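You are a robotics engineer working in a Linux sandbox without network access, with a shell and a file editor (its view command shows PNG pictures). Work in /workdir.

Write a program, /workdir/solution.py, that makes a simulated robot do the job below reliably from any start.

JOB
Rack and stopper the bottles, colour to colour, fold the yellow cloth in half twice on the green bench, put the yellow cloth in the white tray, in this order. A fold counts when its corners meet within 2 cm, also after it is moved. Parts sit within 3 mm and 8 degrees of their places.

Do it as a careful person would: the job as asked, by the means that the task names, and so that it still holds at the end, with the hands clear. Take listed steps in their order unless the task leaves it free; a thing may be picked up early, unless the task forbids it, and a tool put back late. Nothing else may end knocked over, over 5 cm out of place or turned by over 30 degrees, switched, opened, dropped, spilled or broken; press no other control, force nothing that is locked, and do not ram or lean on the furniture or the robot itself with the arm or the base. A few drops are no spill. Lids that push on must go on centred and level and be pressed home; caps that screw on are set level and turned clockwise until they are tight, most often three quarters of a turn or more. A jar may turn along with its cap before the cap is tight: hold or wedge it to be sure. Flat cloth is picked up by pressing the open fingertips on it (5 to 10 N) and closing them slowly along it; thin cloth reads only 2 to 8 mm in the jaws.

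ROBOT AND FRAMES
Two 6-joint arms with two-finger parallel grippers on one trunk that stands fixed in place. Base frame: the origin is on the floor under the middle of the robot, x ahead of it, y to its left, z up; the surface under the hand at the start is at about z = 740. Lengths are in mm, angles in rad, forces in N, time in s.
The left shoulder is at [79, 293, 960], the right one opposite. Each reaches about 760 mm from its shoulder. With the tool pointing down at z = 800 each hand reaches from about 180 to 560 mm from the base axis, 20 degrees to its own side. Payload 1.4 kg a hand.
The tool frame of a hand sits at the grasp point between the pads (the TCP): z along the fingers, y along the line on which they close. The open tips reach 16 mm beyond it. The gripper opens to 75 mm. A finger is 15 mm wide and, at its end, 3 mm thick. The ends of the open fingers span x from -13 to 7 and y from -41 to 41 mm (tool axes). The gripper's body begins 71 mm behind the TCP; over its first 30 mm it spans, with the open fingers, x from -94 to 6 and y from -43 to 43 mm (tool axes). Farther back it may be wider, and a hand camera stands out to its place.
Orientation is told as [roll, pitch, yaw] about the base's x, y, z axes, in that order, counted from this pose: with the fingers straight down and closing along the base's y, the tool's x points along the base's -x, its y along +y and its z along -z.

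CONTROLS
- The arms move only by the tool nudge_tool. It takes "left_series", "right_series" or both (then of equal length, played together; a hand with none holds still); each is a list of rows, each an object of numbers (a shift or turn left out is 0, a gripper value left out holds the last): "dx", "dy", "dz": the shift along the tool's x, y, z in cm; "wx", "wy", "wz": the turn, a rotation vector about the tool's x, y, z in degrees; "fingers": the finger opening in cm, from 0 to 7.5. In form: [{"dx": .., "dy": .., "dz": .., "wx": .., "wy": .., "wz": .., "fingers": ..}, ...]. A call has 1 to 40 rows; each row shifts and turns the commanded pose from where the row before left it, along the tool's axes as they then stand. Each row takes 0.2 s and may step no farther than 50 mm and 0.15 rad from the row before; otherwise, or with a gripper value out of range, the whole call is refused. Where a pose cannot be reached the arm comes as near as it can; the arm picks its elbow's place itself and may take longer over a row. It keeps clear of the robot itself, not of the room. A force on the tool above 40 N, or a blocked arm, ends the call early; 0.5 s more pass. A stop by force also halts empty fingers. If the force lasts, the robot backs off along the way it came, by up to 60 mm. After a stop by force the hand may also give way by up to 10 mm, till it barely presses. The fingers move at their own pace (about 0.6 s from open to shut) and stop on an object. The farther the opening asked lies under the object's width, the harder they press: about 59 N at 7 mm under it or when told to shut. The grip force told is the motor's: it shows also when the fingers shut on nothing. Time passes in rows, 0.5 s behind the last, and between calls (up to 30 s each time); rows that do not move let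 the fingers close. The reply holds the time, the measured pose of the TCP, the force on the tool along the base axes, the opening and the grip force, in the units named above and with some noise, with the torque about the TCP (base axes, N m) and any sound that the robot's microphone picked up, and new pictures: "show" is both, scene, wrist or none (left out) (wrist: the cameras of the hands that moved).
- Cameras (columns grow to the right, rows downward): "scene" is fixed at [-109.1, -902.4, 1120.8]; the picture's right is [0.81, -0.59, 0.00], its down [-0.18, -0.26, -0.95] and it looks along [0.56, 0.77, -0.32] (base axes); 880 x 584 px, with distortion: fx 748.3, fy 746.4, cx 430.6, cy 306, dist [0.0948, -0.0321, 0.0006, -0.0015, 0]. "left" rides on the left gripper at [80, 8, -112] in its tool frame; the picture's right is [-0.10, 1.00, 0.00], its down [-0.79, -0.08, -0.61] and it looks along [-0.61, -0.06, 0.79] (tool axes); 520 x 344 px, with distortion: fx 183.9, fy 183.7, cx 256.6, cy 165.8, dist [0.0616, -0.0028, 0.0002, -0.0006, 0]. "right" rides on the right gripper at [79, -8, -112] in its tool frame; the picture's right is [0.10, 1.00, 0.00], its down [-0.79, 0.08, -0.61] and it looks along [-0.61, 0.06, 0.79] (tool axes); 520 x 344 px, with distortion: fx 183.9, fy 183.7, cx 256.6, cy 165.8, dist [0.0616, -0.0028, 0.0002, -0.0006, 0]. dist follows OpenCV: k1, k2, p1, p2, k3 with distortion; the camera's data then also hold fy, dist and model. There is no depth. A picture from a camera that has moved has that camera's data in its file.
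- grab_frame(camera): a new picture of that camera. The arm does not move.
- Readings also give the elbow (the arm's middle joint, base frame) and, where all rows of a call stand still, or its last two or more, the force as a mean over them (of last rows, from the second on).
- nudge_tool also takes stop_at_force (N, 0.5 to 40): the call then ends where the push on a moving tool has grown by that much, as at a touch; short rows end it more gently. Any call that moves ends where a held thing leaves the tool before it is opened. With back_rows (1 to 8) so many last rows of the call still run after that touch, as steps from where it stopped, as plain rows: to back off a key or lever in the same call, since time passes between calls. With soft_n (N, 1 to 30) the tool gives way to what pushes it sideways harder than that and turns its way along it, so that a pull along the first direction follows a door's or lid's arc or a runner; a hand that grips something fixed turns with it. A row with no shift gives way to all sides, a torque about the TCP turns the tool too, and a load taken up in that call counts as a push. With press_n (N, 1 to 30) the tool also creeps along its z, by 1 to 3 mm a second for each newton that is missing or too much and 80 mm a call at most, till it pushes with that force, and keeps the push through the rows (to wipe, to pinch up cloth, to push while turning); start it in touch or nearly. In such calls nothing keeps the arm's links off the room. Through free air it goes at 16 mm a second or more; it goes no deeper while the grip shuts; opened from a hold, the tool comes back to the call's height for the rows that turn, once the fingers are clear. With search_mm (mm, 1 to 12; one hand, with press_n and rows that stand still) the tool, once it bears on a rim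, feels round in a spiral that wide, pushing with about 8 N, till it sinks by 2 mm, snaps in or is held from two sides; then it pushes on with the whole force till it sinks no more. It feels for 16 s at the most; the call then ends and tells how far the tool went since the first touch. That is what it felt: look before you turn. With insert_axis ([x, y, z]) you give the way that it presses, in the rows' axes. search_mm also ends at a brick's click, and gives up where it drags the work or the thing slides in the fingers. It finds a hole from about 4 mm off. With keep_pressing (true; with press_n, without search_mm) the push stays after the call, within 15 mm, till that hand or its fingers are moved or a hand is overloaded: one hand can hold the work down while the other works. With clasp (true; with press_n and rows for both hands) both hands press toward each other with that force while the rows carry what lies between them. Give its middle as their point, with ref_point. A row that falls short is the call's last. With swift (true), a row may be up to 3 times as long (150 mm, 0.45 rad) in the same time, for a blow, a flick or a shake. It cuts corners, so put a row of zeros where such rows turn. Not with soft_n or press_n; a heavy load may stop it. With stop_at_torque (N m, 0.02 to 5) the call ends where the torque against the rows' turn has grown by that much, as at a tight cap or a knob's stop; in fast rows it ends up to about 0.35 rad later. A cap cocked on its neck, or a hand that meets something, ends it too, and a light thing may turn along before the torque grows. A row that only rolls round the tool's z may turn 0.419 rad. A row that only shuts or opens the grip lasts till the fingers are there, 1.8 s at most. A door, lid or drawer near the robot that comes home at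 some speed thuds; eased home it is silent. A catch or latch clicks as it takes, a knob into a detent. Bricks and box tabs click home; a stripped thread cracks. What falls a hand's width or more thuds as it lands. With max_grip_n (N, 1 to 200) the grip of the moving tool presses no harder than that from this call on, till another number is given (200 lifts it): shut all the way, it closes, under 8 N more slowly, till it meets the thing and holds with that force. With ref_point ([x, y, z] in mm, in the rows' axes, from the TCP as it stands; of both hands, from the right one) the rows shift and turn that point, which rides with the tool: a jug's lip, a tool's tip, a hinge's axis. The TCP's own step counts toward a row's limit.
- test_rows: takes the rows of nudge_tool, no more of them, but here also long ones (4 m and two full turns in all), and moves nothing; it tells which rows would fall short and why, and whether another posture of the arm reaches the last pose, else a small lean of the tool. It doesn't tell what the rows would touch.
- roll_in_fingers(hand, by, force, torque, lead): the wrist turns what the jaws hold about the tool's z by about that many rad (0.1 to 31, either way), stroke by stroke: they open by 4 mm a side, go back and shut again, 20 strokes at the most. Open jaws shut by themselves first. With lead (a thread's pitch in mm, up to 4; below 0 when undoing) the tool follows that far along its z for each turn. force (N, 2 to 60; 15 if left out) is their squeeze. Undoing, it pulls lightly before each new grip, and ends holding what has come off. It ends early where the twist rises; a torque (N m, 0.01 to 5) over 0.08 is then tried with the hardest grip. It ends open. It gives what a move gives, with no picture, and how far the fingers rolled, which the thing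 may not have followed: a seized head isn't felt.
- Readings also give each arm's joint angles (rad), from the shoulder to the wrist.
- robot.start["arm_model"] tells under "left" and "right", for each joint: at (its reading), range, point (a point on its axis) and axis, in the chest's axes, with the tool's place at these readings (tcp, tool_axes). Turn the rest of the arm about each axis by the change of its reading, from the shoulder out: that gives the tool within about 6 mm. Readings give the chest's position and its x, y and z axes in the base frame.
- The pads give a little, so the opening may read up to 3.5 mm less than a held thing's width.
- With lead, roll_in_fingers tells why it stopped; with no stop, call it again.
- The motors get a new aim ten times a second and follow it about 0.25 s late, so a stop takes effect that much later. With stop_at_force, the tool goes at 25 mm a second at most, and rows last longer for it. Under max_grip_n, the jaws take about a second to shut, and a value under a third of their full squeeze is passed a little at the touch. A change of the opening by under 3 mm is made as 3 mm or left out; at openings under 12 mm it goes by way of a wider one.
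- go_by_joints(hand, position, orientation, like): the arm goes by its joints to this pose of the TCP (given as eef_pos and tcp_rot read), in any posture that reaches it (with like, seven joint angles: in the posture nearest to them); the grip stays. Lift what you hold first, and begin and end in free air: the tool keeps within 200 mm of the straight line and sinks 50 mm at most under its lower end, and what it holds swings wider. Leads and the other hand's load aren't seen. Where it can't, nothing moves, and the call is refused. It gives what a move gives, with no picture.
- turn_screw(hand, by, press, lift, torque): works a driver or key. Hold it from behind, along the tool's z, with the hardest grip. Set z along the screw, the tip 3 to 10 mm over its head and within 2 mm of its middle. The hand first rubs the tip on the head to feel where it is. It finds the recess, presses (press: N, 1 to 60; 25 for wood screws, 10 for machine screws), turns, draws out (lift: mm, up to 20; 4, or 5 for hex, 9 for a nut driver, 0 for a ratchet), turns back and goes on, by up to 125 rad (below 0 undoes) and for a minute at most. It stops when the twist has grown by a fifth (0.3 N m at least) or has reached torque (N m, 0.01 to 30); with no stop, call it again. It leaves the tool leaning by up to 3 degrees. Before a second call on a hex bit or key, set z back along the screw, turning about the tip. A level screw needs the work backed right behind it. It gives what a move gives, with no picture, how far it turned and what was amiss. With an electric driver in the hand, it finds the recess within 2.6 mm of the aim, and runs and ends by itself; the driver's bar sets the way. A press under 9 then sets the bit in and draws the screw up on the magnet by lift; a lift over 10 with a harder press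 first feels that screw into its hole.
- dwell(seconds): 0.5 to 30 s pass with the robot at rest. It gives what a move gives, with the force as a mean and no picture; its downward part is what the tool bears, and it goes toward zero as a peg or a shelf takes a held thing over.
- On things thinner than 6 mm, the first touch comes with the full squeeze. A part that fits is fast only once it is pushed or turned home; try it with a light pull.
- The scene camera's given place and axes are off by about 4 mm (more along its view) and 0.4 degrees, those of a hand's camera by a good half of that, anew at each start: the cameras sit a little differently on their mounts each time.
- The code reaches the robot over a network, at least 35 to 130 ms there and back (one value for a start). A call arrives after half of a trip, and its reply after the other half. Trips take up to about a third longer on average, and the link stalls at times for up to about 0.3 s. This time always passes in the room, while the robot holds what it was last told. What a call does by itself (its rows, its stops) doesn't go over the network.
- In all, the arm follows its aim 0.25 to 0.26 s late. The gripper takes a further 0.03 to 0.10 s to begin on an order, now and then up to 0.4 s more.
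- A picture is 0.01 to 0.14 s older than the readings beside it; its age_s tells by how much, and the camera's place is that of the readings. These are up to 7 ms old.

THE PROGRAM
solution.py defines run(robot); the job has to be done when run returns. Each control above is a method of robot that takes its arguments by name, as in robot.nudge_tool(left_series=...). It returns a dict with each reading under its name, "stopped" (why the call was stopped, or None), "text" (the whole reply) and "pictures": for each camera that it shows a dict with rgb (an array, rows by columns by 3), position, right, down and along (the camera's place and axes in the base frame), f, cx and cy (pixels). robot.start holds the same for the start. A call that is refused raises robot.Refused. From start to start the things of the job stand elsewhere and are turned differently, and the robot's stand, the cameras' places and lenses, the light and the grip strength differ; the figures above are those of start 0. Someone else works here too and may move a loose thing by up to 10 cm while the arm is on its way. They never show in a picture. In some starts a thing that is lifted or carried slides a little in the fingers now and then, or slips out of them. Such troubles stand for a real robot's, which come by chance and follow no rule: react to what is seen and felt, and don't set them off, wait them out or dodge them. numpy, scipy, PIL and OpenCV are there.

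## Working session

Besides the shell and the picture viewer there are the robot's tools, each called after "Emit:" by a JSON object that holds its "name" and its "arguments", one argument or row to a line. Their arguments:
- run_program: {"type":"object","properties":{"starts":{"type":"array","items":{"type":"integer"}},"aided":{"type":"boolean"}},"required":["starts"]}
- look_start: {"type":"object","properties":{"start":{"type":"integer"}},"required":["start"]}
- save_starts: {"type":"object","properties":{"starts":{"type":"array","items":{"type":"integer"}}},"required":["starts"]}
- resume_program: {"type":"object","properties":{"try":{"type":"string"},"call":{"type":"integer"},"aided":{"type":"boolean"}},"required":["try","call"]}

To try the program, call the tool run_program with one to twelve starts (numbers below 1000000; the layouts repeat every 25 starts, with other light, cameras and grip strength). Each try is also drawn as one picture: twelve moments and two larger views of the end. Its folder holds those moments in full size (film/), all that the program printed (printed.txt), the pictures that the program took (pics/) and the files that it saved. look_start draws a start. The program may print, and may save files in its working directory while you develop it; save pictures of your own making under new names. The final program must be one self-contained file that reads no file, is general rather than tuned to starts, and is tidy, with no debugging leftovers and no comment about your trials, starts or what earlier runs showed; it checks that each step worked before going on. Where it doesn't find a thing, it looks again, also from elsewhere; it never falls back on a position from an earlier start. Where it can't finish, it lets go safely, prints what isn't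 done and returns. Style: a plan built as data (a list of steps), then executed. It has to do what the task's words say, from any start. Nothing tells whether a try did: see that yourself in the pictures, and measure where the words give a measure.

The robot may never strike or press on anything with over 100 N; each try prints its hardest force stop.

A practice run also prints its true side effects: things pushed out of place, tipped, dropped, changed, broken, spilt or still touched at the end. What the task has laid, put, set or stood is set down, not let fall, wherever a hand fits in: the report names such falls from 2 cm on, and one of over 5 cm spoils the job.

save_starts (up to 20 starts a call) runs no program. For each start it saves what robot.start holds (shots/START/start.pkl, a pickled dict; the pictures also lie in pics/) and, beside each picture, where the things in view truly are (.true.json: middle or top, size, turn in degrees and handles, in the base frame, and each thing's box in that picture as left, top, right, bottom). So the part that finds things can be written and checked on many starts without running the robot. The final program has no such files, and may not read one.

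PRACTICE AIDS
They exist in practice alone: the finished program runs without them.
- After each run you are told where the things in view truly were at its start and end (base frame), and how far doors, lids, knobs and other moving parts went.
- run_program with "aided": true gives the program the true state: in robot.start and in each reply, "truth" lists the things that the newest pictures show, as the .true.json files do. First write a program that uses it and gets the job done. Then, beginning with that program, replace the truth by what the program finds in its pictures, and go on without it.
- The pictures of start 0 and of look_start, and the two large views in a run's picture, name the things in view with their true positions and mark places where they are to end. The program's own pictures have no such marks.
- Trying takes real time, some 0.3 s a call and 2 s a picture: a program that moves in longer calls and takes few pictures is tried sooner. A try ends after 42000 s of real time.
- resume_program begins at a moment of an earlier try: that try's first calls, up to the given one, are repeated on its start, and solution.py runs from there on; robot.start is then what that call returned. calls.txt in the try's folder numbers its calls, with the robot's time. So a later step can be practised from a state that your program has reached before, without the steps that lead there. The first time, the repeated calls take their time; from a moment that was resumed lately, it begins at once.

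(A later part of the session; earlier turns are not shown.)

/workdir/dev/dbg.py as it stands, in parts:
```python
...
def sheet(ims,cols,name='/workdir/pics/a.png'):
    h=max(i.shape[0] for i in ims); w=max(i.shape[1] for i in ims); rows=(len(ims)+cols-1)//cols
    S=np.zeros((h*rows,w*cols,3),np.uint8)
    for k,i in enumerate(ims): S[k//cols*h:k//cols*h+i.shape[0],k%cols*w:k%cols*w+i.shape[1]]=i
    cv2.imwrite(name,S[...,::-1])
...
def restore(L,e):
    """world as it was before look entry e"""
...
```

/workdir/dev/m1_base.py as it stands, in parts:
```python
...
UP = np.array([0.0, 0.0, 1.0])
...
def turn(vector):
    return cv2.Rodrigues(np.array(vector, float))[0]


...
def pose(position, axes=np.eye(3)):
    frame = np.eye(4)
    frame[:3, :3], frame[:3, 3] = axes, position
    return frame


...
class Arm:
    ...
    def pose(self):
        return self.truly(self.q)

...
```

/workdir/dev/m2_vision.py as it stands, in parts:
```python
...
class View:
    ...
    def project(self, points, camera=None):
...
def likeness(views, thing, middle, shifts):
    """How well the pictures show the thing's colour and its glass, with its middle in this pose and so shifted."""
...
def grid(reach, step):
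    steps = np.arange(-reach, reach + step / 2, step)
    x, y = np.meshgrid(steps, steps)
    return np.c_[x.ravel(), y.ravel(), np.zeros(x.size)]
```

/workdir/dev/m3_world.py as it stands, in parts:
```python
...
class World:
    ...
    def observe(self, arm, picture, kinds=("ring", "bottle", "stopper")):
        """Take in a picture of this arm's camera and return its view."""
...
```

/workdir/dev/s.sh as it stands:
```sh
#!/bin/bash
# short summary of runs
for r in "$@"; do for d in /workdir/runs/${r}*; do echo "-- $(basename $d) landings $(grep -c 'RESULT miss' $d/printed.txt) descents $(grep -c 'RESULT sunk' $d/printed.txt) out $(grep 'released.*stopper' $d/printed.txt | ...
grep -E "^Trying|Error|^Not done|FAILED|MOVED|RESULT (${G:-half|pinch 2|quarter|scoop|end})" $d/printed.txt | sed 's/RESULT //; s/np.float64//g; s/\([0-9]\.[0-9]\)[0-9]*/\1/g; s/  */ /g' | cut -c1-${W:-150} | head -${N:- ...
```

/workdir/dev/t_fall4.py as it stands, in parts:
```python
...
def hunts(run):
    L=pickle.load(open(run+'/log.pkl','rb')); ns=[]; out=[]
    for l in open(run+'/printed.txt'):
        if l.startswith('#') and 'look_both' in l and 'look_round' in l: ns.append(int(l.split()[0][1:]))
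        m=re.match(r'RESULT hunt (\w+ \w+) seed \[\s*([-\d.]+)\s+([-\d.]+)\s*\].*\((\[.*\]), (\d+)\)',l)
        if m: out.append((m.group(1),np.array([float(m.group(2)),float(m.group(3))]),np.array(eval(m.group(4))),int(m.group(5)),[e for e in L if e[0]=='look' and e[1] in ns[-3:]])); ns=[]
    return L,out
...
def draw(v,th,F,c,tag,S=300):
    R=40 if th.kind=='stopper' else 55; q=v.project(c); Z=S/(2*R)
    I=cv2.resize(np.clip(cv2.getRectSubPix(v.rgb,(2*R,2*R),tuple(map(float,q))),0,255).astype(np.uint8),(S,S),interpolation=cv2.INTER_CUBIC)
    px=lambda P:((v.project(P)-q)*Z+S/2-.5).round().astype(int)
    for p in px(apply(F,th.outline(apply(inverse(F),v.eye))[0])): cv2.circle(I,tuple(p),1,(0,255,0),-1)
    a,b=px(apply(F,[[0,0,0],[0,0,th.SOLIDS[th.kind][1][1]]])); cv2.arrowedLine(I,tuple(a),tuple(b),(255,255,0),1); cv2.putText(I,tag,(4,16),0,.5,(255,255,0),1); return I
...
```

Emit:
{"name": "run_program", "arguments": {
  "starts": [275,276,277,278,279,280,281,282,283,284,285,289],
  "aided": true
}}

```text
start 275: the program ran to its end; ended at 550 s after 310 calls; force stops 0; side effects: none; picture: runs/135_start275/film.png
truly, at the start (base frame, mm): bottle rack middle [440.0, 160.0, 753.0], turned -90.0 degrees; red density bottle middle [638.0, 95.0, 783.0], turned -90.0 degrees; red stopper middle [569.0, 167.0, 765.0], turned -90.0 degrees; blue density bottle middle [639.0, 239.0, 783.0], turned -90.0 degrees; blue stopper middle [568.0, 95.0, 765.0], turned -90.0 degrees; black density bottle middle [639.0, 167.0, 783.0], turned -90.0 degrees; black stopper middle [569.0, 239.0, 765.0], turned -90.0 degrees; yellow cloth middle [514.0, -160.0, 741.0], its own corners [[367.0, -326.0, 741.0], [664.0, -329.0, 742.0], [662.0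, 10.0, 741.0], [364.0, 6.0, 746.0]], 100% lying open; green bench top [520.0, -160.0, 740.0], turned -90.0 degrees; cloth tray top [510.0, -490.0, 744.0], turned -90.0 degrees
truly, at the end (base frame, mm): bottle rack middle [441.0, 160.0, 753.0], turned -90.0 degrees; red density bottle middle [446.0, 232.0, 789.0], turned -126.0 degrees; red stopper middle [446.0, 231.0, 835.0], turned -86.0 degrees; blue density bottle middle [446.0, 160.0, 789.0], turned -72.0 degrees; blue stopper middle [447.0, 160.0, 835.0], turned -59.0 degrees; black density bottle middle [446.0, 87.0, 789.0], turned -106.0 degrees; black stopper middle [446.0, 87.0, 835.0], turned -97.0 degrees; yellow cloth middle [528.0, -500.0, 748.0], its own corners [[601.0, -427.0, 747.0], [609.0, -434.0, 745.0], [616.0, -433.0, 748.0], [611.0, -430.0, 746.0]], 27% lying open; green bench top [520.0, -160.0, 740.0], turned -90.0 degrees; cloth tray top [510.0, -490.0, 744.0], turned -90.0 degrees; white tray middle [510.0, -490.0, 752.0], turned -90.0 degrees; bottle tray middle [607.0, 168.0, 748.0], turned -91.0 degrees
truly, parts that move: chest of test sheets this monday drawer slides from 0 (shut) to 260 (open) mm: 0 at the start, 0 to 0 on the way, 0 at the end; chest of test sheets this tuesday drawer slides from 0 (shut) to 260 (open) mm: 0 at the start, 0 to 0 on the way, 0 at the end

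start 276: the program ran to its end; ended at 662 s after 396 calls; force stops 0; side effects: none; picture: runs/135_start276/film.png
truly, at the start (base frame, mm): bottle rack middle [440.0, 310.0, 753.0], turned -90.0 degrees; red density bottle middle [626.0, 237.0, 783.0], turned -90.0 degrees; red stopper middle [556.0, 309.0, 765.0], turned -90.0 degrees; blue density bottle middle [626.0, 381.0, 783.0], turned -90.0 degrees; blue stopper middle [556.0, 237.0, 765.0], turned -90.0 degrees; black density bottle middle [626.0, 309.0, 783.0], turned -90.0 degrees; black stopper middle [556.0, 381.0, 765.0], turned -90.0 degrees; yellow cloth middle [514.0, -10.0, 741.0], its own corners [[367.0, -176.0, 741.0], [664.0, -179.0, 742.0], [662.0, 160.0, 741.0], [364.0, 156.0, 746.0]], 100% lying open; green bench top [520.0, -10.0, 740.0], turned -90.0 degrees; cloth tray top [510.0, -340.0, 744.0], turned -90.0 degrees; white tray middle [510.0, -340.0, 752.0], turned -90.0 degrees
truly, at the end (base frame, mm): bottle rack middle [440.0, 310.0, 753.0], turned -90.0 degrees; red density bottle middle [444.0, 382.0, 789.0], turned -27.0 degrees; red stopper middle [444.0, 381.0, 835.0], turned -65.0 degrees; blue density bottle middle [445.0, 310.0, 789.0], turned -51.0 degrees; blue stopper middle [445.0, 310.0, 835.0], turned -80.0 degrees; black density bottle middle [444.0, 238.0, 789.0], turned -100.0 degrees; black stopper middle [443.0, 238.0, 835.0], turned -76.0 degrees; yellow cloth middle [511.0, -350.0, 748.0], its own corners [[569.0, -265.0, 746.0], [573.0, -267.0, 745.0], [599.0, -284.0, 745.0], [579.0, -266.0, 745.0]], 28% lying open; green bench top [520.0, -10.0, 740.0], turned -90.0 degrees; cloth tray top [510.0, -340.0, 744.0], turned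 -90.0 degrees; white tray middle [510.0, -340.0, 752.0], turned -90.0 degrees; bottle tray middle [595.0, 308.0, 748.0], turned -90.0 degrees
truly, parts that move: chest of test sheets this monday drawer slides from 0 (shut) to 260 (open) mm: 0 at the start, 0 to 0 on the way, 0 at the end; chest of test sheets this tuesday drawer slides from 0 (shut) to 260 (open) mm: 0 at the start, 0 to 0 on the way, 0 at the end

start 277: the program ran to its end; ended at 611 s after 351 calls; force stops 0; side effects: none; picture: runs/135_start277/film.png
truly, at the start (base frame, mm): bottle rack middle [440.0, 260.0, 753.0], turned -90.0 degrees; red density bottle middle [637.0, 177.0, 783.0], turned -90.0 degrees; red stopper middle [568.0, 249.0, 765.0], turned -90.0 degrees; blue density bottle middle [638.0, 321.0, 783.0], turned -90.0 degrees; blue stopper middle [567.0, 177.0, 765.0], turned -90.0 degrees; black density bottle middle [638.0, 249.0, 783.0], turned -90.0 degrees; black stopper middle [568.0, 321.0, 765.0], turned -90.0 degrees; yellow cloth middle [514.0, -60.0, 741.0], its own corners [[367.0, -226.0, 741.0], [664.0, -229.0, 742.0], [662.0, 110.0, 741.0], [364.0, 106.0, 746.0]], 100% lying open; green bench top [520.0, -60.0, 740.0], turned -90.0 degrees; cloth tray top [510.0, -390.0, 744.0], turned -90.0 degrees
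truly, at the end (base frame, mm): bottle rack middle [440.0, 260.0, 753.0], turned -90.0 degrees; blue density bottle middle [446.0, 260.0, 789.0], turned -69.0 degrees; black density bottle middle [445.0, 188.0, 789.0], turned -108.0 degrees; yellow cloth middle [506.0, -394.0, 748.0], its own corners [[570.0, -311.0, 746.0], [574.0, -313.0, 745.0], [582.0, -316.0, 750.0], [571.0, -310.0, 747.0]], 27% lying open; green bench top [520.0, -60.0, 740.0], turned -90.0 degrees; cloth tray top [510.0, -390.0, 744.0], turned -90.0 degrees; white tray middle [510.0, -390.0, 752.0], turned -90.0 degrees; bottle tray middle [606.0, 248.0, 748.0], turned -91.0 degrees

start 278: the program ran to its end; ended at 518 s after 292 calls; force stops 0; side effects: none; picture: runs/135_start278/film.png
truly, at the start (base frame, mm): bottle rack middle [440.0, 210.0, 753.0], turned -90.0 degrees; red density bottle middle [641.0, 131.0, 783.0], turned -86.0 degrees; red stopper middle [566.0, 198.0, 765.0], turned -86.0 degrees; blue density bottle middle [631.0, 275.0, 783.0], turned -86.0 degrees; blue stopper middle [571.0, 126.0, 765.0], turned -86.0 degrees; black density bottle middle [636.0, 203.0, 783.0], turned -86.0 degrees; black stopper middle [561.0, 270.0, 765.0], turned -86.0 degrees; yellow cloth middle [514.0, -110.0, 741.0], its own corners [[367.0, -276.0, 741.0], [664.0, -279.0, 742.0], [662.0, 60.0, 741.0], [364.0, 56.0, 746.0]], 100% lying open; green bench top [520.0, -110.0, 740.0], turned -90.0 degrees; cloth tray top [510.0, -440.0, 744.0], turned -90.0 degrees
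truly, at the end (base frame, mm): bottle rack middle [441.0, 210.0, 753.0], turned -90.0 degrees; red density bottle middle [447.0, 282.0, 789.0], turned -118.0 degrees; blue density bottle middle [447.0, 209.0, 789.0], turned -67.0 degrees; black density bottle middle [445.0, 137.0, 789.0], turned -100.0 degrees; black stopper middle [444.0, 138.0, 835.0], turned -76.0 degrees; yellow cloth middle [527.0, -445.0, 748.0], its own corners [[606.0, -377.0, 746.0], [610.0, -379.0, 745.0], [613.0, -379.0, 749.0], [609.0, -377.0, 747.0]], 27% lying open; green bench top [520.0, -110.0, 740.0], turned -90.0 degrees; cloth tray top [510.0, -440.0, 744.0], turned -90.0 degrees; white tray middle [510.0, -440.0, 752.0], turned -90.0 degrees; bottle tray middle [604.0, 201.0, 748.0], turned -86.0 degrees

start 279: the program ran to its end; ended at 620 s after 372 calls; force stops 0; side effects: none; picture: runs/135_start279/film.png
truly, at the start (base frame, mm): bottle rack middle [440.0, 260.0, 753.0], turned -90.0 degrees; red density bottle middle [624.0, 176.0, 783.0], turned -89.0 degrees; red stopper middle [553.0, 247.0, 765.0], turned -89.0 degrees; blue density bottle middle [622.0, 320.0, 783.0], turned -89.0 degrees; blue stopper middle [554.0, 175.0, 765.0], turned -89.0 degrees; black density bottle middle [623.0, 248.0, 783.0], turned -89.0 degrees; black stopper middle [552.0, 319.0, 765.0], turned -89.0 degrees; yellow cloth middle [514.0, -60.0, 741.0], its own corners [[367.0, -226.0, 741.0], [664.0, -229.0, 742.0], [662.0, 110.0, 741.0], [364.0, 106.0, 746.0]], 100% lying open; green bench top [520.0, -60.0, 740.0], turned -90.0 degrees; cloth tray top [510.0, -390.0, 744.0], turned -90.0 degrees; white tray middle [510.0, -390.0, 752.0], turned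 -90.0 degrees
truly, at the end (base frame, mm): bottle rack middle [440.0, 260.0, 753.0], turned -90.0 degrees; black density bottle middle [445.0, 187.0, 789.0], turned -100.0 degrees; yellow cloth middle [503.0, -394.0, 748.0], its own corners [[564.0, -312.0, 746.0], [571.0, -315.0, 745.0], [578.0, -313.0, 747.0], [575.0, -312.0, 746.0]], 27% lying open; green bench top [520.0, -60.0, 740.0], turned -90.0 degrees; cloth tray top [510.0, -390.0, 744.0], turned -90.0 degrees; white tray middle [510.0, -390.0, 752.0], turned -90.0 degrees; bottle tray middle [593.0, 247.0, 748.0], turned -89.0 degrees

start 280: the program ran to its end; ended at 783 s after 322 calls; force stops 0; side effects: none; picture: runs/135_start280/film.png
truly, at the start (base frame, mm): bottle rack middle [440.0, 360.0, 753.0], turned -90.0 degrees; red density bottle middle [620.0, 288.0, 783.0], turned -90.0 degrees; red stopper middle [550.0, 360.0, 765.0], turned -90.0 degrees; blue density bottle middle [620.0, 432.0, 783.0], turned -90.0 degrees; blue stopper middle [550.0, 288.0, 765.0], turned -90.0 degrees; black density bottle middle [620.0, 360.0, 783.0], turned -90.0 degrees; black stopper middle [550.0, 432.0, 765.0], turned -90.0 degrees; yellow cloth middle [514.0, 40.0, 741.0], its own corners [[367.0, -126.0, 741.0], [664.0, -129.0, 742.0], [662.0, 210.0, 741.0], [364.0, 206.0, 746.0]], 100% lying open; green bench top [520.0, 40.0, 740.0], turned -90.0 degrees; cloth tray top [510.0, -290.0, 744.0], turned -90.0 degrees; white tray middle [510.0, -290.0, 752.0], turned -90.0 degrees
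truly, at the end (base frame, mm): bottle rack middle [440.0, 360.0, 753.0], turned -90.0 degrees; red density bottle middle [444.0, 433.0, 789.0], turned -114.0 degrees; red stopper middle [550.0, 360.0, 765.0], turned -90.0 degrees; blue density bottle middle [445.0, 361.0, 789.0], turned -103.0 degrees; blue stopper middle [549.0, 287.0, 765.0], turned -85.0 degrees; black density bottle middle [346.0, 350.0, 763.0], turned 178.0 degrees; yellow cloth middle [514.0, 40.0, 741.0], its own corners [[367.0, -126.0, 741.0], [664.0, -129.0, 742.0], [662.0, 210.0, 741.0], [364.0, 206.0, 746.0]], 100% lying open; green bench top [520.0, 40.0, 740.0], turned -90.0 degrees; cloth tray top [510.0, -290.0, 744.0], turned -90.0 degrees; white tray middle [510.0, -290.0, 752.0], turned -90.0 degrees; bottle tray middle [590.0, 360.0, 748.0], turned -90.0 degrees

start 281: the program ran to its end; ended at 1004 s after 453 calls; force stops 0; side effects: none; picture: runs/135_start281/film.png
truly, at the start (base frame, mm): bottle rack middle [440.0, 310.0, 753.0], turned -90.0 degrees; red density bottle middle [626.0, 231.0, 783.0], turned -89.0 degrees; red stopper middle [555.0, 303.0, 765.0], turned -89.0 degrees; blue density bottle middle [624.0, 375.0, 783.0], turned -89.0 degrees; blue stopper middle [556.0, 231.0, 765.0], turned -89.0 degrees; black density bottle middle [625.0, 303.0, 783.0], turned -89.0 degrees; black stopper middle [554.0, 375.0, 765.0], turned -89.0 degrees; yellow cloth middle [514.0, -10.0, 741.0], its own corners [[367.0, -176.0, 741.0], [664.0, -179.0, 742.0], [662.0, 160.0, 741.0], [364.0, 156.0, 746.0]], 100% lying open; green bench top [520.0, -10.0, 740.0], turned -90.0 degrees; cloth tray top [510.0, -340.0, 744.0], turned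 -90.0 degrees; white tray middle [510.0, -340.0, 752.0], turned -90.0 degrees
truly, at the end (base frame, mm): bottle rack middle [440.0, 310.0, 753.0], turned -90.0 degrees; red density bottle middle [445.0, 381.0, 789.0], turned -25.0 degrees; red stopper middle [444.0, 381.0, 835.0], turned -84.0 degrees; blue density bottle middle [445.0, 310.0, 789.0], turned -50.0 degrees; black density bottle middle [445.0, 238.0, 789.0], turned -156.0 degrees; yellow cloth middle [512.0, -348.0, 748.0], its own corners [[584.0, -271.0, 746.0], [588.0, -272.0, 745.0], [587.0, -270.0, 749.0], [585.0, -270.0, 748.0]], 26% lying open; green bench top [520.0, -10.0, 740.0], turned -90.0 degrees; cloth tray top [510.0, -340.0, 744.0], turned -90.0 degrees; white tray middle [510.0, -340.0, 752.0], turned -90.0 degrees; bottle tray middle [594.0, 305.0, 748.0], turned -90.0 degrees
truly, parts that move: chest of test sheets this monday drawer slides from 0 (shut) to 260 (open) mm: 0 at the start, 0 to 0 on the way, 0 at the end

start 282: the program ran to its end; ended at 685 s after 412 calls; force stops 0; side effects: none; picture: runs/135_start282/film.png
truly, at the start (base frame, mm): bottle rack middle [440.0, 360.0, 753.0], turned -90.0 degrees; red density bottle middle [622.0, 281.0, 783.0], turned -92.0 degrees; red stopper middle [554.0, 355.0, 765.0], turned -92.0 degrees; blue density bottle middle [626.0, 425.0, 783.0], turned -92.0 degrees; blue stopper middle [552.0, 284.0, 765.0], turned -92.0 degrees; black density bottle middle [624.0, 353.0, 783.0], turned -92.0 degrees; black stopper middle [556.0, 427.0, 765.0], turned -92.0 degrees; yellow cloth middle [514.0, 40.0, 741.0], its own corners [[367.0, -126.0, 741.0], [664.0, -129.0, 742.0], [662.0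, 210.0, 741.0], [364.0, 206.0, 746.0]], 100% lying open; green bench top [520.0, 40.0, 740.0], turned -90.0 degrees; cloth tray top [510.0, -290.0, 744.0], turned -90.0 degrees; white tray middle [510.0, -290.0, 752.0], turned -90.0 degrees
truly, at the end (base frame, mm): bottle rack middle [440.0, 360.0, 753.0], turned -90.0 degrees; red density bottle middle [445.0, 431.0, 789.0], turned -26.0 degrees; red stopper middle [445.0, 431.0, 835.0], turned -79.0 degrees; blue density bottle middle [445.0, 359.0, 789.0], turned -51.0 degrees; blue stopper middle [445.0, 359.0, 835.0], turned -80.0 degrees; black density bottle middle [446.0, 288.0, 789.0], turned -96.0 degrees; black stopper middle [445.0, 288.0, 836.0], turned -105.0 degrees; yellow cloth middle [515.0, -300.0, 748.0], its own corners [[589.0, -224.0, 746.0], [592.0, -226.0, 745.0], [589.0, -221.0, 749.0], [585.0, -221.0, 747.0]], 26% lying open; green bench top [520.0, 40.0, 740.0], turned -90.0 degrees; cloth tray top [510.0, -290.0, 744.0], turned -90.0 degrees; white tray middle [510.0, -290.0, 752.0], turned -90.0 degrees; bottle tray middle [594.0, 355.0, 748.0], turned -92.0 degrees
truly, parts that move: chest of test sheets this monday drawer slides from 0 (shut) to 260 (open) mm: 0 at the start, 0 to 0 on the way, 0 at the end; chest of test sheets this tuesday drawer slides from 0 (shut) to 260 (open) mm: 0 at the start, 0 to 0 on the way, 0 at the end

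start 283: the program ran to its end; ended at 587 s after 345 calls; force stops 0; side effects: none; picture: runs/135_start283/film.png
truly, at the start (base frame, mm): bottle rack middle [440.0, 210.0, 753.0], turned -90.0 degrees; red density bottle middle [632.0, 119.0, 783.0], turned -90.0 degrees; red stopper middle [562.0, 191.0, 765.0], turned -90.0 degrees; blue density bottle middle [631.0, 263.0, 783.0], turned -90.0 degrees; blue stopper middle [562.0, 119.0, 765.0], turned -90.0 degrees; black density bottle middle [632.0, 191.0, 783.0], turned -90.0 degrees; black stopper middle [561.0, 263.0, 765.0], turned -90.0 degrees; yellow cloth middle [514.0, -110.0, 741.0], its own corners [[367.0, -276.0, 741.0], [664.0, -279.0, 742.0], [662.0, 60.0, 741.0], [364.0, 56.0, 746.0]], 100% lying open; green bench top [520.0, -110.0, 740.0], turned -90.0 degrees; cloth tray top [510.0, -440.0, 744.0], turned -90.0 degrees; bottle tray middle [602.0, 191.0, 748.0], turned -90.0 degrees
truly, at the end (base frame, mm): bottle rack middle [440.0, 210.0, 753.0], turned -90.0 degrees; red density bottle middle [444.0, 282.0, 789.0], turned -45.0 degrees; red stopper middle [444.0, 282.0, 835.0], turned -80.0 degrees; blue density bottle middle [445.0, 210.0, 789.0], turned -69.0 degrees; black density bottle middle [444.0, 139.0, 789.0], turned -102.0 degrees; black stopper middle [444.0, 139.0, 835.0], turned -94.0 degrees; yellow cloth middle [514.0, -443.0, 748.0], its own corners [[582.0, -363.0, 746.0], [586.0, -365.0, 745.0], [590.0, -364.0, 749.0], [587.0, -365.0, 746.0]], 26% lying open; green bench top [520.0, -110.0, 740.0], turned -90.0 degrees; cloth tray top [510.0, -440.0, 744.0], turned -90.0 degrees; white tray middle [510.0, -440.0, 752.0], turned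 -90.0 degrees; bottle tray middle [602.0, 192.0, 748.0], turned -90.0 degrees

start 284: the program ran to its end; ended at 629 s after 352 calls; force stops 0; side effects: none; picture: runs/135_start284/film.png
truly, at the start (base frame, mm): bottle rack middle [440.0, 310.0, 753.0], turned -90.0 degrees; red density bottle middle [639.0, 221.0, 783.0], turned -87.0 degrees; red stopper middle [565.0, 289.0, 765.0], turned -87.0 degrees; blue density bottle middle [631.0, 365.0, 783.0], turned -87.0 degrees; blue stopper middle [569.0, 217.0, 765.0], turned -87.0 degrees; black density bottle middle [635.0, 293.0, 783.0], turned -87.0 degrees; black stopper middle [561.0, 361.0, 765.0], turned -87.0 degrees; yellow cloth middle [514.0, -10.0, 741.0], its own corners [[367.0, -176.0, 741.0], [664.0, -179.0, 742.0], [662.0, 160.0, 741.0], [364.0, 156.0, 746.0]], 100% lying open; green bench top [520.0, -10.0, 740.0], turned -90.0 degrees; cloth tray top [510.0, -340.0, 744.0], turned -90.0 degrees; bottle tray middle [605.0, 291.0, 748.0], turned -87.0 degrees; white tray middle [510.0, -340.0, 752.0], turned -90.0 degrees
truly, at the end (base frame, mm): bottle rack middle [441.0, 310.0, 753.0], turned -90.0 degrees; red density bottle middle [446.0, 382.0, 789.0], turned -112.0 degrees; red stopper middle [446.0, 382.0, 835.0], turned -73.0 degrees; blue density bottle middle [447.0, 310.0, 789.0], turned -77.0 degrees; blue stopper middle [446.0, 310.0, 835.0], turned -76.0 degrees; black density bottle middle [445.0, 238.0, 789.0], turned -95.0 degrees; black stopper middle [445.0, 237.0, 835.0], turned -103.0 degrees; yellow cloth middle [510.0, -341.0, 748.0], its own corners [[572.0, -260.0, 746.0], [581.0, -264.0, 745.0], [587.0, -262.0, 748.0],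 [582.0, -260.0, 747.0]], 27% lying open; green bench top [520.0, -10.0, 740.0], turned -90.0 degrees; cloth tray top [510.0, -340.0, 744.0], turned -90.0 degrees; white tray middle [510.0, -340.0, 752.0], turned -90.0 degrees; bottle tray middle [605.0, 291.0, 748.0], turned -87.0 degrees
truly, parts that move: chest of test sheets this monday drawer slides from 0 (shut) to 260 (open) mm: 0 at the start, 0 to 0 on the way, 0 at the end; chest of test sheets this tuesday drawer slides from 0 (shut) to 260 (open) mm: 0 at the start, 0 to 0 on the way, 0 at the end

start 285: the program ran to its end; ended at 543 s after 311 calls; force stops 0; side effects: none; picture: runs/135_start285/film.png
truly, at the start (base frame, mm): bottle rack middle [440.0, 260.0, 753.0], turned -90.0 degrees; red density bottle middle [639.0, 187.0, 783.0], turned -89.0 degrees; red stopper middle [567.0, 257.0, 765.0], turned -89.0 degrees; blue density bottle middle [635.0, 331.0, 783.0], turned -89.0 degrees; blue stopper middle [569.0, 185.0, 765.0], turned -89.0 degrees; black density bottle middle [637.0, 259.0, 783.0], turned -89.0 degrees; black stopper middle [565.0, 329.0, 765.0], turned -89.0 degrees; yellow cloth middle [514.0, -60.0, 741.0], its own corners [[367.0, -226.0, 741.0], [664.0, -229.0, 742.0], [662.0, 110.0, 741.0], [364.0, 106.0, 746.0]], 100% lying open; green bench top [520.0, -60.0, 740.0], turned -90.0 degrees; cloth tray top [510.0, -390.0, 744.0], turned -90.0 degrees; bottle tray middle [607.0, 258.0, 748.0], turned -89.0 degrees; white tray middle [510.0, -390.0, 752.0], turned -90.0 degrees
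truly, at the end (base frame, mm): bottle rack middle [440.0, 260.0, 753.0], turned -90.0 degrees; red density bottle middle [445.0, 332.0, 789.0], turned -27.0 degrees; red stopper middle [445.0, 332.0, 835.0], turned -79.0 degrees; blue density bottle middle [446.0, 260.0, 789.0], turned -67.0 degrees; blue stopper middle [446.0, 260.0, 835.0], turned -82.0 degrees; black density bottle middle [445.0, 187.0, 789.0], turned -101.0 degrees; black stopper middle [444.0, 187.0, 835.0], turned -123.0 degrees; yellow cloth middle [511.0, -395.0, 748.0], its own corners [[584.0, -318.0, 746.0], [587.0, -319.0, 745.0], [585.0, -316.0, 749.0], [581.0, -317.0, 747.0]], 26% lying open; green bench top [520.0, -60.0, 740.0], turned -90.0 degrees; cloth tray top [510.0, -390.0, 744.0], turned -90.0 degrees; white tray middle [510.0, -390.0, 752.0], turned -90.0 degrees; bottle tray middle [606.0, 259.0, 748.0], turned -88.0 degrees

start 289: the program ran to its end; ended at 564 s after 322 calls; force stops 0; side effects: none; picture: runs/135_start289/film.png
truly, at the start (base frame, mm): bottle rack middle [440.0, 160.0, 753.0], turned -90.0 degrees; red density bottle middle [626.0, 81.0, 783.0], turned -91.0 degrees; red stopper middle [557.0, 154.0, 765.0], turned -91.0 degrees; blue density bottle middle [627.0, 225.0, 783.0], turned -91.0 degrees; blue stopper middle [556.0, 82.0, 765.0], turned -91.0 degrees; black density bottle middle [627.0, 153.0, 783.0], turned -91.0 degrees; black stopper middle [557.0, 226.0, 765.0], turned -91.0 degrees; yellow cloth middle [514.0, -160.0, 741.0], its own corners [[367.0, -326.0, 741.0], [664.0, -329.0, 742.0], [662.0, 10.0, 741.0], [364.0, 6.0, 746.0]], 100% lying open; green bench top [520.0, -160.0, 740.0], turned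 -90.0 degrees; cloth tray top [510.0, -490.0, 744.0], turned -90.0 degrees; bottle tray middle [597.0, 153.0, 748.0], turned -91.0 degrees
truly, at the end (base frame, mm): bottle rack middle [440.0, 160.0, 753.0], turned -90.0 degrees; red density bottle middle [445.0, 232.0, 789.0], turned -125.0 degrees; red stopper middle [446.0, 231.0, 835.0], turned -84.0 degrees; blue density bottle middle [446.0, 160.0, 789.0], turned -73.0 degrees; blue stopper middle [446.0, 160.0, 835.0], turned -57.0 degrees; black density bottle middle [445.0, 88.0, 789.0], turned -105.0 degrees; black stopper middle [444.0, 88.0, 835.0], turned -95.0 degrees; yellow cloth middle [532.0, -502.0, 748.0], its own corners [[613.0, -436.0, 746.0], [616.0, -438.0, 745.0], [620.0, -438.0, 749.0], [613.0, -436.0, 748.0]], 26% lying open; green bench top [520.0, -160.0, 740.0], turned -90.0 degrees; cloth tray top [510.0, -490.0, 744.0], turned -90.0 degrees; white tray middle [510.0, -490.0, 752.0], turned -90.0 degrees; bottle tray middle [597.0, 152.0, 748.0], turned -90.0 degrees
truly, parts that move: chest of test sheets this monday drawer slides from 0 (shut) to 260 (open) mm: 0 at the start, 0 to 0 on the way, 0 at the end
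```

```bash
cd /workdir/dev; W=135 N=12 ./s.sh 135 | grep -v "not in its place yet"
```

```text
-- 135_start275 landings 0 descents 0 out 64.5 64.7 64.6  real time 890
 MOVED blue density bottle [639.0, 239.0, 783.0] [618.0, 216.0, 783.0] -90.0 0
half [147.9 341.1] 0.3 at [426 11 741] rel [[2,-337,0],[6,-339,4],[4,-1,1]] FAR 339
pinch 2 [[0]] 5.5 10 true [[8, 20], [9, 22], [8, -20], [9, -20]]
quarter [0] -15.7 at [ 473 -161 742] rel [[-12,2,0],[-3,-9,-1],[2,0,2]] FAR 14
scoop 3.5 at [ 473 -160 742] rel [[-12,2,1],[-2,-9,-1],[2,-2,2]] FAR 15
end at [ 611 -430 746] rel [[-10,3,1],[-2,-4,-1],[5,-3,2]] FAR 16
-- 135_start276 landings 0 descents 0 out 64.8 64.3 65.4  real time 1054
half [148.3 339.7] 1.4 at [430 158 741] rel [[7,-332,0],[13,-335,4],[2,0,2]] FAR 335
pinch 2 [[0]] 4.0 10 true [[14, 21], [14, 24], [31, -37], [20, -23]]
quarter [0] -20.8 at [485 -17 741] rel [[-13,4,1],[-9,0,0],[10,-27,0]] FAR 39
scoop 3.3 at [482 -18 741] rel [[-11,4,1],[-7,0,0],[12,-27,0]] FAR 39
end at [ 579 -266 745] rel [[-10,1,1],[-6,-1,0],[20,-18,0]] FAR 36
-- 135_start277 landings 0 descents 0 out 64.7 64.8 65.7  real time 973
 MOVED black density bottle [638.0, 249.0, 783.0] [617.0, 314.0, 783.0] -90.0 0
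half [147.6 341.1] 1.0 at [425 111 741] rel [[8,-334,0],[13,-338,3],[5,-2,1]] FAR 338
pinch 2 [[0]] 5.1 10 true [[12, 19], [12, 22], [35, -37], [32, -31]]
quarter [0] -24.0 at [489 -72 743] rel [[-3,0,-1],[0,-5,-2],[6,-11,3]] FAR 15
scoop 3.1 at [488 -72 743] rel [[-3,0,-1],[1,-4,-2],[7,-11,3]] FAR 15
end at [ 571 -310 747] rel [[-1,-1,-1],[3,-3,-2],[11,-6,3]] FAR 14
-- 135_start278 landings 0 descents 0 out 65.5 64.8 65.6  real time 866
half [147.3 341.7] 0.5 at [425 60 741] rel [[-4,-336,0],[1,-339,4],[2,0,2]] FAR 339
pinch 2 [[0]] 3.6 10 true [[11, 22], [11, 24], [10, -22], [10, -22]]
quarter [0] -21.0 at [ 482 -123 743] rel [[-6,-3,-1],[-2,-7,-2],[1,0,2]] FAR 9
scoop 3.2 at [ 482 -123 743] rel [[-5,-2,-1],[-2,-6,-2],[2,0,2]] FAR 8
end at [ 609 -377 747] rel [[-3,0,-1],[1,-2,-2],[4,-2,2]] FAR 8
-- 135_start279 landings 0 descents 0 out 64.9 64.5 65.2  real time 959
half [146.5 340.5] -0.1 at [430 108 741] rel [[-4,-337,0],[2,-338,3],[2,0,2]] FAR 338
pinch 2 [[0]] 5.0 10 true [[8, 20], [9, 22], [8, -20], [8, -20]]
quarter [0] -15.2 at [474 -62 741] rel [[-12,0,1],[-4,-8,0],[1,-1,3]] FAR 13
scoop 3.0 at [473 -63 742] rel [[-11,1,0],[-3,-7,-1],[2,-2,2]] FAR 13
end at [ 575 -312 746] rel [[-11,0,0],[-4,-3,-1],[3,-1,1]] FAR 14
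-- 135_start280 landings 0 descents 0 out  real time 1159
Trying to rack the blue bottle: stopped in row 4 (left hand): the held thing left the tool; the commanded pose is now the measured one.
Trying to rack the black bottle: stopped in row 7 (left hand): the held thing left the tool; the commanded pose is now the measured one
 MOVED black density bottle [622.0, 276.0, 767.0] [628.0, 278.0, 767.0] -158.0 90
Trying to rack the black bottle: something is in the hand's way.
Trying to rack the black bottle: something is in the hand's way.
Trying to rack the black bottle: something is in the hand's way.
Trying to rack the black bottle: something is in the hand's way.
-- 135_start281 landings 0 descents 0 out 64.2 64.6 65.3  real time 1645
Trying to rack the black bottle: stopped in row 7 (left hand): the held thing left the tool; the commanded pose is now the measured one
 MOVED black density bottle [629.0, 236.0, 767.0] [627.0, 234.0, 767.0] -134.0 90
 MOVED blue stopper [556.0, 231.0, 765.0] [555.0, 234.0, 765.0] -89.0 0
 MOVED black stopper [554.0, 375.0, 765.0] [555.0, 378.0, 765.0] -90.0 0
 MOVED bottle tray [595.0, 303.0, 748.0] [595.0, 306.0, 748.0] -90.0 0
half [146.5 340.6] 0.7 at [425 160 741] rel [[4,-338,0],[12,-340,3],[4,-1,1]] FAR 340
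pinch 2 [[0]] 4.0 10 true [[9, 22], [8, 24], [8, -20], [8, -20]]
quarter [0] -20.8 at [486 -20 744] rel [[-3,-4,-2],[1,-7,-3],[0,1,1]] FAR 9
scoop 3.5 at [485 -23 744] rel [[-3,-3,-2],[2,-6,-3],[1,-3,1]] FAR 7
end at [ 585 -270 748] rel [[-1,-1,-2],[3,-2,-3],[2,0,1]] FAR 5
-- 135_start282 landings 0 descents 0 out 64.1 63.9 65.7  real time 1046
half [147.5 340.6] 0.4 at [430 211 741] rel [[6,-337,0],[11,-339,5],[4,0,2]] FAR 339
pinch 2 [[0]] 3.4 10 true [[10, 23], [10, 24], [41, -38], [41, -36]]
quarter [0] -22.9 at [490 26 743] rel [[-1,-8,0],[2,-13,-2],[3,1,1]] FAR 14
scoop 3.9 at [489 25 743] rel [[0,-7,0],[3,-12,-2],[3,-1,1]] FAR 13
end at [ 585 -221 747] rel [[4,-3,-1],[7,-5,-2],[4,0,2]] FAR 9
-- 135_start283 landings 0 descents 0 out 64.9 64.8 65.7  real time 946
half [146.8 341.1] -0.1 at [432 57 741] rel [[-5,-335,0],[1,-338,3],[2,0,2]] FAR 338
pinch 2 [[0]] 5.1 10 true [[10, 22], [10, 24], [13, -23], [13, -23]]
quarter [0] -24.0 at [ 492 -130 743] rel [[-6,0,-1],[-2,-4,-2],[2,2,1]] FAR 8
scoop 6.2 at [ 491 -131 743] rel [[-5,1,-1],[-1,-3,-2],[2,-2,2]] FAR 8
end at [ 587 -365 746] rel [[-5,2,0],[-1,0,-1],[3,1,3]] FAR 9
-- 135_start284 landings 0 descents 0 out 64.6 64.6 65.5  real time 972
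 MOVED blue density bottle [631.0, 365.0, 783.0] [602.0, 358.0, 783.0] -86.0 0
half [147.5 340.1] 0.8 at [431 160 741] rel [[1,-336,0],[8,-338,3],[2,1,2]] FAR 339
pinch 2 [[0]] 4.9 10 true [[8, 18], [7, 19], [8, -21], [8, -19]]
quarter [0] -15.6 at [475 -13 742] rel [[-11,1,0],[-2,-9,-1],[2,1,2]] FAR 13
scoop 5.7 at [474 -15 742] rel [[-11,3,0],[-1,-7,-1],[3,-1,2]] FAR 15
end at [ 582 -260 747] rel [[-10,0,-1],[-1,-4,-2],[5,-2,1]] FAR 15
-- 135_start285 landings 0 descents 0 out 64.7 64.9 64.8  real time 869
half [148.4 338.2] 1.9 at [429 110 741] rel [[9,-331,0],[15,-334,4],[2,0,2]] FAR 334
pinch 2 [[0]] 6.5 10 true [[9, 18], [9, 21], [20, -26], [19, -24]]
quarter [0] -24.4 at [499 -80 743] rel [[-1,-7,0],[2,-12,-2],[3,2,1]] FAR 14
scoop 5.8 at [497 -83 743] rel [[1,-6,-1],[4,-10,-2],[3,-3,2]] FAR 11
end at [ 581 -317 747] rel [[3,-1,-1],[6,-2,-2],[4,1,2]] FAR 7
-- 135_start289 landings 0 descents 0 out 64.2 64.5 64.3  real time 907
 MOVED red density bottle [626.0, 81.0, 783.0] [624.0, 83.0, 783.0] -91.0 0
half [146.6 342.7] -0.0 at [425 10 741] rel [[-1,-336,0],[4,-339,3],[5,0,1]] FAR 339
pinch 2 [[0]] 3.5 10 true [[10, 21], [11, 23], [50, -44], [50, -43]]
quarter [0] -22.0 at [ 487 -178 743] rel [[-1,-6,-1],[2,-10,-2],[5,1,1]] FAR 12
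scoop 5.5 at [ 487 -178 743] rel [[-1,-6,-1],[3,-10,-2],[5,-3,1]] FAR 11
end at [ 613 -436 748] rel [[0,0,-2],[3,-2,-3],[7,-2,1]] FAR 8
```

```bash
cd /workdir; grep -E "^#|TROUBLE|RESULT|MOVED|^Trying" runs/135_start280/printed.txt | grep -B3 -A1 "^TROUBLE" | sed 's/<[a-z_]*:[0-9]*//3; s/  */ /g' | cut -c1-150; echo; grep -E "^#|TROUBLE|RESULT|MOVED|^Trying" runs/135_start280/printed.txt | sed -n '/Trying to rack the black bottle: stopped/,$p' | grep -v -E "steady|look_both|look_from|look_round|not in its|let_go" | sed 's/<[a-z_]*:[0-9]*//2; s/  */ /g' | cut -c1-140 | head -50
```

```text
#53 93s grip<take:1328<fit:1450 L[620.9 430.4 781.4] t25 w43.7 F[-4. -0. -1.] 
#54 94s look_both<look:1078<take:1335 L[621. 430.4 781.4] t25 w43.7 F[-3. -0. -0.] foot[623.2 432.6 743.7] 
#55 95s move<carry_to:1364<fit:1451 L[620.5 430.3 795.5] t25 w43.7 F[-3. -0. -2.] foot[622.8 432.6 757.9] 
TROUBLE stopped in row 4 (left hand): the held thing left the tool; the commanded pose is now the measured one
#56 97s move<rise:1110<carry_to:1365 L[619.9 431.9 840. ] t25 w20.0 F[12. 2. -0.] foot[622.2 434.2 802.4] STOPPED stopped in row 4 (left hand): the he
--
#123 241s look_both<look:1078<take:1335 L[619.1 359.8 778.9] t19 w43.8 F[-2. -1. -0.] foot[623.3 360.2 743.6] 
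#124 242s move<carry_to:1364<fit:1451 L[618.9 359.1 795.1] t19 w43.8 F[13. 1. -2.] foot[623. 359.3 759.8] 
#125 244s move<rise:1110<carry_to:1365 L[619.3 358.8 839. ] t20 w43.8 F[-1. 0. -2.] foot[623.6 359. 803.7] 
TROUBLE stopped in row 7 (left hand): the held thing left the tool; the commanded pose is now the measured one
#126 246s move<carry_to:1370<fit:1451 L[527.5 306.6 836.4] t18 w14.6 F[-2. 0. -1.] foot[531.1 306.4 801. ] STOPPED stopped in row 7 (left hand): the h

Trying to rack the black bottle: stopped in row 7 (left hand): the held thing left the tool; the commanded pose is now the measured one.
 MOVED black density bottle [622.0, 276.0, 767.0] [628.0, 278.0, 767.0] -158.0 90
RESULT hunt black bottle seed [598. 281.] score 0.68 tilt 95 dir -64 mid [633. 280. 764.] ([628.0, 278.0, 767.0], 90)
RESULT hunt black bottle seed [610. 284.] score 0.69 tilt 92 dir -64 mid [633. 279. 765.] ([628.0, 278.0, 767.0], 90)
#147 313s move<get_over:1294 L[614.8 313.9 875.4] t17 w59.5 F[-4. 1. -0.] 
#149 316s move<get_over:1301 L[623.9 289.6 821.6] t17 w59.5 F[ 0. -0. 1.] 
#151 320s move<land:1064 L[624.4 288.1 793.2] t17 w59.5 F[2. 1. 1.] 
#154 325s move<land:1064 L[627.5 287.2 773.1] t18 w59.5 F[1. 0. 2.] 
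#157 329s grip<take:1328 L[627.6 287.6 773.6] t18 w44.2 F[ 1. 0. -0.] 
#159 332s move<set_down:1499 L[625.1 287.9 785.2] t17 w44.2 F[ 2. -1. -3.] foot[615.5 314.5 776.8] 
#160 335s move<rise:1110 L[617.7 287.8 908.3] t20 w44.2 F[-6. -0. -4.] foot[608.6 314.5 899.4] 
RESULT rest slant 106 lean 90 dir -91 at [345. 388. 762.]
#161 342s move<set_down:1502 L[345.1 362.2 788.6] t16 w44.2 F[ 1. -0. 1.] foot[345.5 390.1 778.9] 
#162 345s move<set_down:1503 L[345.7 361.2 771.6] t16 w44.2 F[-0. -0. 4.] foot[346.2 389.1 761.9] 
#163 346s push<set_down:1504 L[345.2 362. 771.3] t16 w44.2 F[-1. -1. 6.] foot[345.7 389.9 761.6] 
#164 347s push<release:1410 L[345.4 362.1 771.5] t16 w44.2 F[-3. -1. 4.] foot[345.9 390. 761.8] 
#166 350s grip<release:1412 L[346.4 362. 772.5] t16 w60.3 F[-2. -1. -1.] foot[346.9 390. 762.9] 
#167 351s move<release:1414 L[355.3 364.6 787.3] t16 w60.3 F[ 0. -1. -2.] 
#169 354s move<rise:1110 L[359.2 364.3 894.8] t16 w60.3 F[-1. -0. -3.] 
RESULT hunt black bottle seed [489. 314.] score 0.53 tilt 113 dir 38 mid [470. 303. 738.] ([346.0, 350.0, 763.0], 90)
RESULT hunt black bottle seed [365. 362.] score 0.22 tilt 90 dir -103 mid [346. 353. 763.] ([346.0, 350.0, 763.0], 90)
#189 422s move<get_over:1294 L[443.7 283.3 879.3] t21 w59.9 F[-5. 2. 0.] 
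#191 425s move<get_over:1301 L[465.9 293.9 804.8] t20 w59.9 F[-9. -0. 1.] 
#193 430s move<land:1064 L[468.8 295.1 788.6] t20 w59.6 F[1. 1. 9.] 
Trying to rack the black bottle: something is in the hand's way.
RESULT hunt black bottle seed [489. 299.] score 0.49 tilt 102 dir 42 mid [472. 307. 740.] ([346.0, 350.0, 763.0], 90)
RESULT hunt black bottle seed [364. 363.] score 0.27 tilt 90 dir -97 mid [347. 351. 763.] ([346.0, 350.0, 763.0], 90)
#215 500s move<get_over:1294 L[442.8 283.2 880.5] t25 w59.8 F[-5. 3. -0.] 
#217 503s move<get_over:1301 L[464.9 297.7 803.7] t25 w59.8 F[-4. 0. 1.] 
#219 507s move<land:1064 L[463.1 297.4 791. ] t25 w59.5 F[-2. -0. 10.] 
Trying to rack the black bottle: something is in the hand's way.
RESULT hunt black bottle seed [489. 299.] score 0.51 tilt 102 dir 40 mid [473. 306. 739.] ([346.0, 350.0, 763.0], 90)
RESULT hunt black bottle seed [364. 364.] score 0.26 tilt 90 dir -96 mid [347. 350. 765.] ([346.0, 350.0, 763.0], 90)
#241 577s move<get_over:1294 L[444.1 283. 879.8] t24 w59.6 F[2. 0. 1.] 
#243 580s move<get_over:1301 L[462.5 296.6 803. ] t24 w59.6 F[0. 0. 2.] 
#245 585s move<land:1064 L[461.8 298.4 779.3] t24 w59.8 F[-2. 1. 8.] 
#248 590s move<land:1064 L[462.8 296.4 767.6] t24 w59.6 F[-2. 0. 4.] 
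#251 595s move<land:1064 L[464. 297. 764.2] t24 w59.6 F[-11. 1. 20.] 
Trying to rack the black bottle: something is in the hand's way.
RESULT hunt black bottle seed [488. 298.] score 0.47 tilt 102 dir 40 mid [473. 307. 738.] ([346.0, 350.0, 763.0], 90)
RESULT hunt black bottle seed [363. 364.] score 0.24 tilt 90 dir -101 mid [346. 355. 759.] ([346.0, 350.0, 763.0], 90)
#273 666s move<get_over:1294 L[446.3 286.1 878.4] t4 w59.6 F[ 3. 0. -2.] 
#275 669s move<get_over:1301 L[462.5 299.9 802. ] t4 w59.6 F[-5. -1. 0.] 
#277 673s move<land:1064 L[467.8 300.4 781.1] t5 w59.6 F[1. 0. 5.] 
#280 678s move<land:1064 L[468. 298.8 772.1] t5 w59.6 F[-2. -0. 5.] 
#283 683s move<land:1064 L[467.9 299.4 771.7] t5 w59.6 F[ 1. -2. 5.] 
#286 689s move<land:1064 L[467.2 299. 771.3] t5 w59.6 F[-0. -1. 6.] 
#289 694s move<land:1064 L[468.1 298.9 765.5] t6 w59.5 F[-1. -3. 16.] 
Trying to rack the black bottle: something is in the hand's way.
RESULT hunt black bottle seed [489. 299.] score 0.44 tilt 97 dir -38 mid [474. 268. 739.] ([346.0, 350.0, 763.0], 90)
```

```bash
cd /workdir/dev; python3 - <<'P'
from t_fall4 import *
run=glob.glob('/workdir/runs/135_start280')[0]; L,H=hunts(run)
H=[h for h in H if h[4]]; print([(h[0],h[1],h[2],[e[1] for e in h[4]]) for h in H][:5])
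ims=[]
looks=[e for e in L if e[0]=='look' and 168<=e[1]<=188]
print([e[1] for e in looks])
c=np.array([346,350,763.])
for e in looks[:9]:
    W=restore(L,e); v=W.observe(W.arms['left'],e[3]); th=W['black bottle']
    F=pose(c,turn(UP*np.radians(-92))@turn([0,np.pi/2,0]))@pose([0,0,-39])
    I=draw(v,th,F,c,str(e[1]),220); ims.append(I)
    q=v.project(c); S=cv2.resize(cv2.getRectSubPix(v.shares['black'].astype(np.float32),(110,110),tuple(map(float,q))),(220,220)); ims.append(np.dstack([S*255]*3).astype(np.uint8))
    print(e[1],likeness([v],th,F@pose([0,0,25]),grid(4,1)).max().round(2),end='; ')
sheet(ims,6)
P
```

```text
[('blue bottle', array([594., 425.]), array([619., 443., 783.]), [72, 74, 76]), ('black bottle', array([598., 281.]), array([628., 278., 767.]), [142, 144, 146]), ('black bottle', array([489., 314.]), array([346., 350., 763.]), [184, 186, 188]), ('black bottle', array([489., 299.]), array([346., 350., 763.]), [210, 212, 214]), ('black bottle', array([489., 299.]), array([346., 350., 763.]), [236, 238, 240])]
[168, 172, 174, 176, 178, 180, 182, 184, 186, 188]
168 0.82; 172 0.0; 174 0.0; 176 0.0; 178 0.18; 180 0.0; 182 0.0; 184 0.38; 186 0.27; 
```

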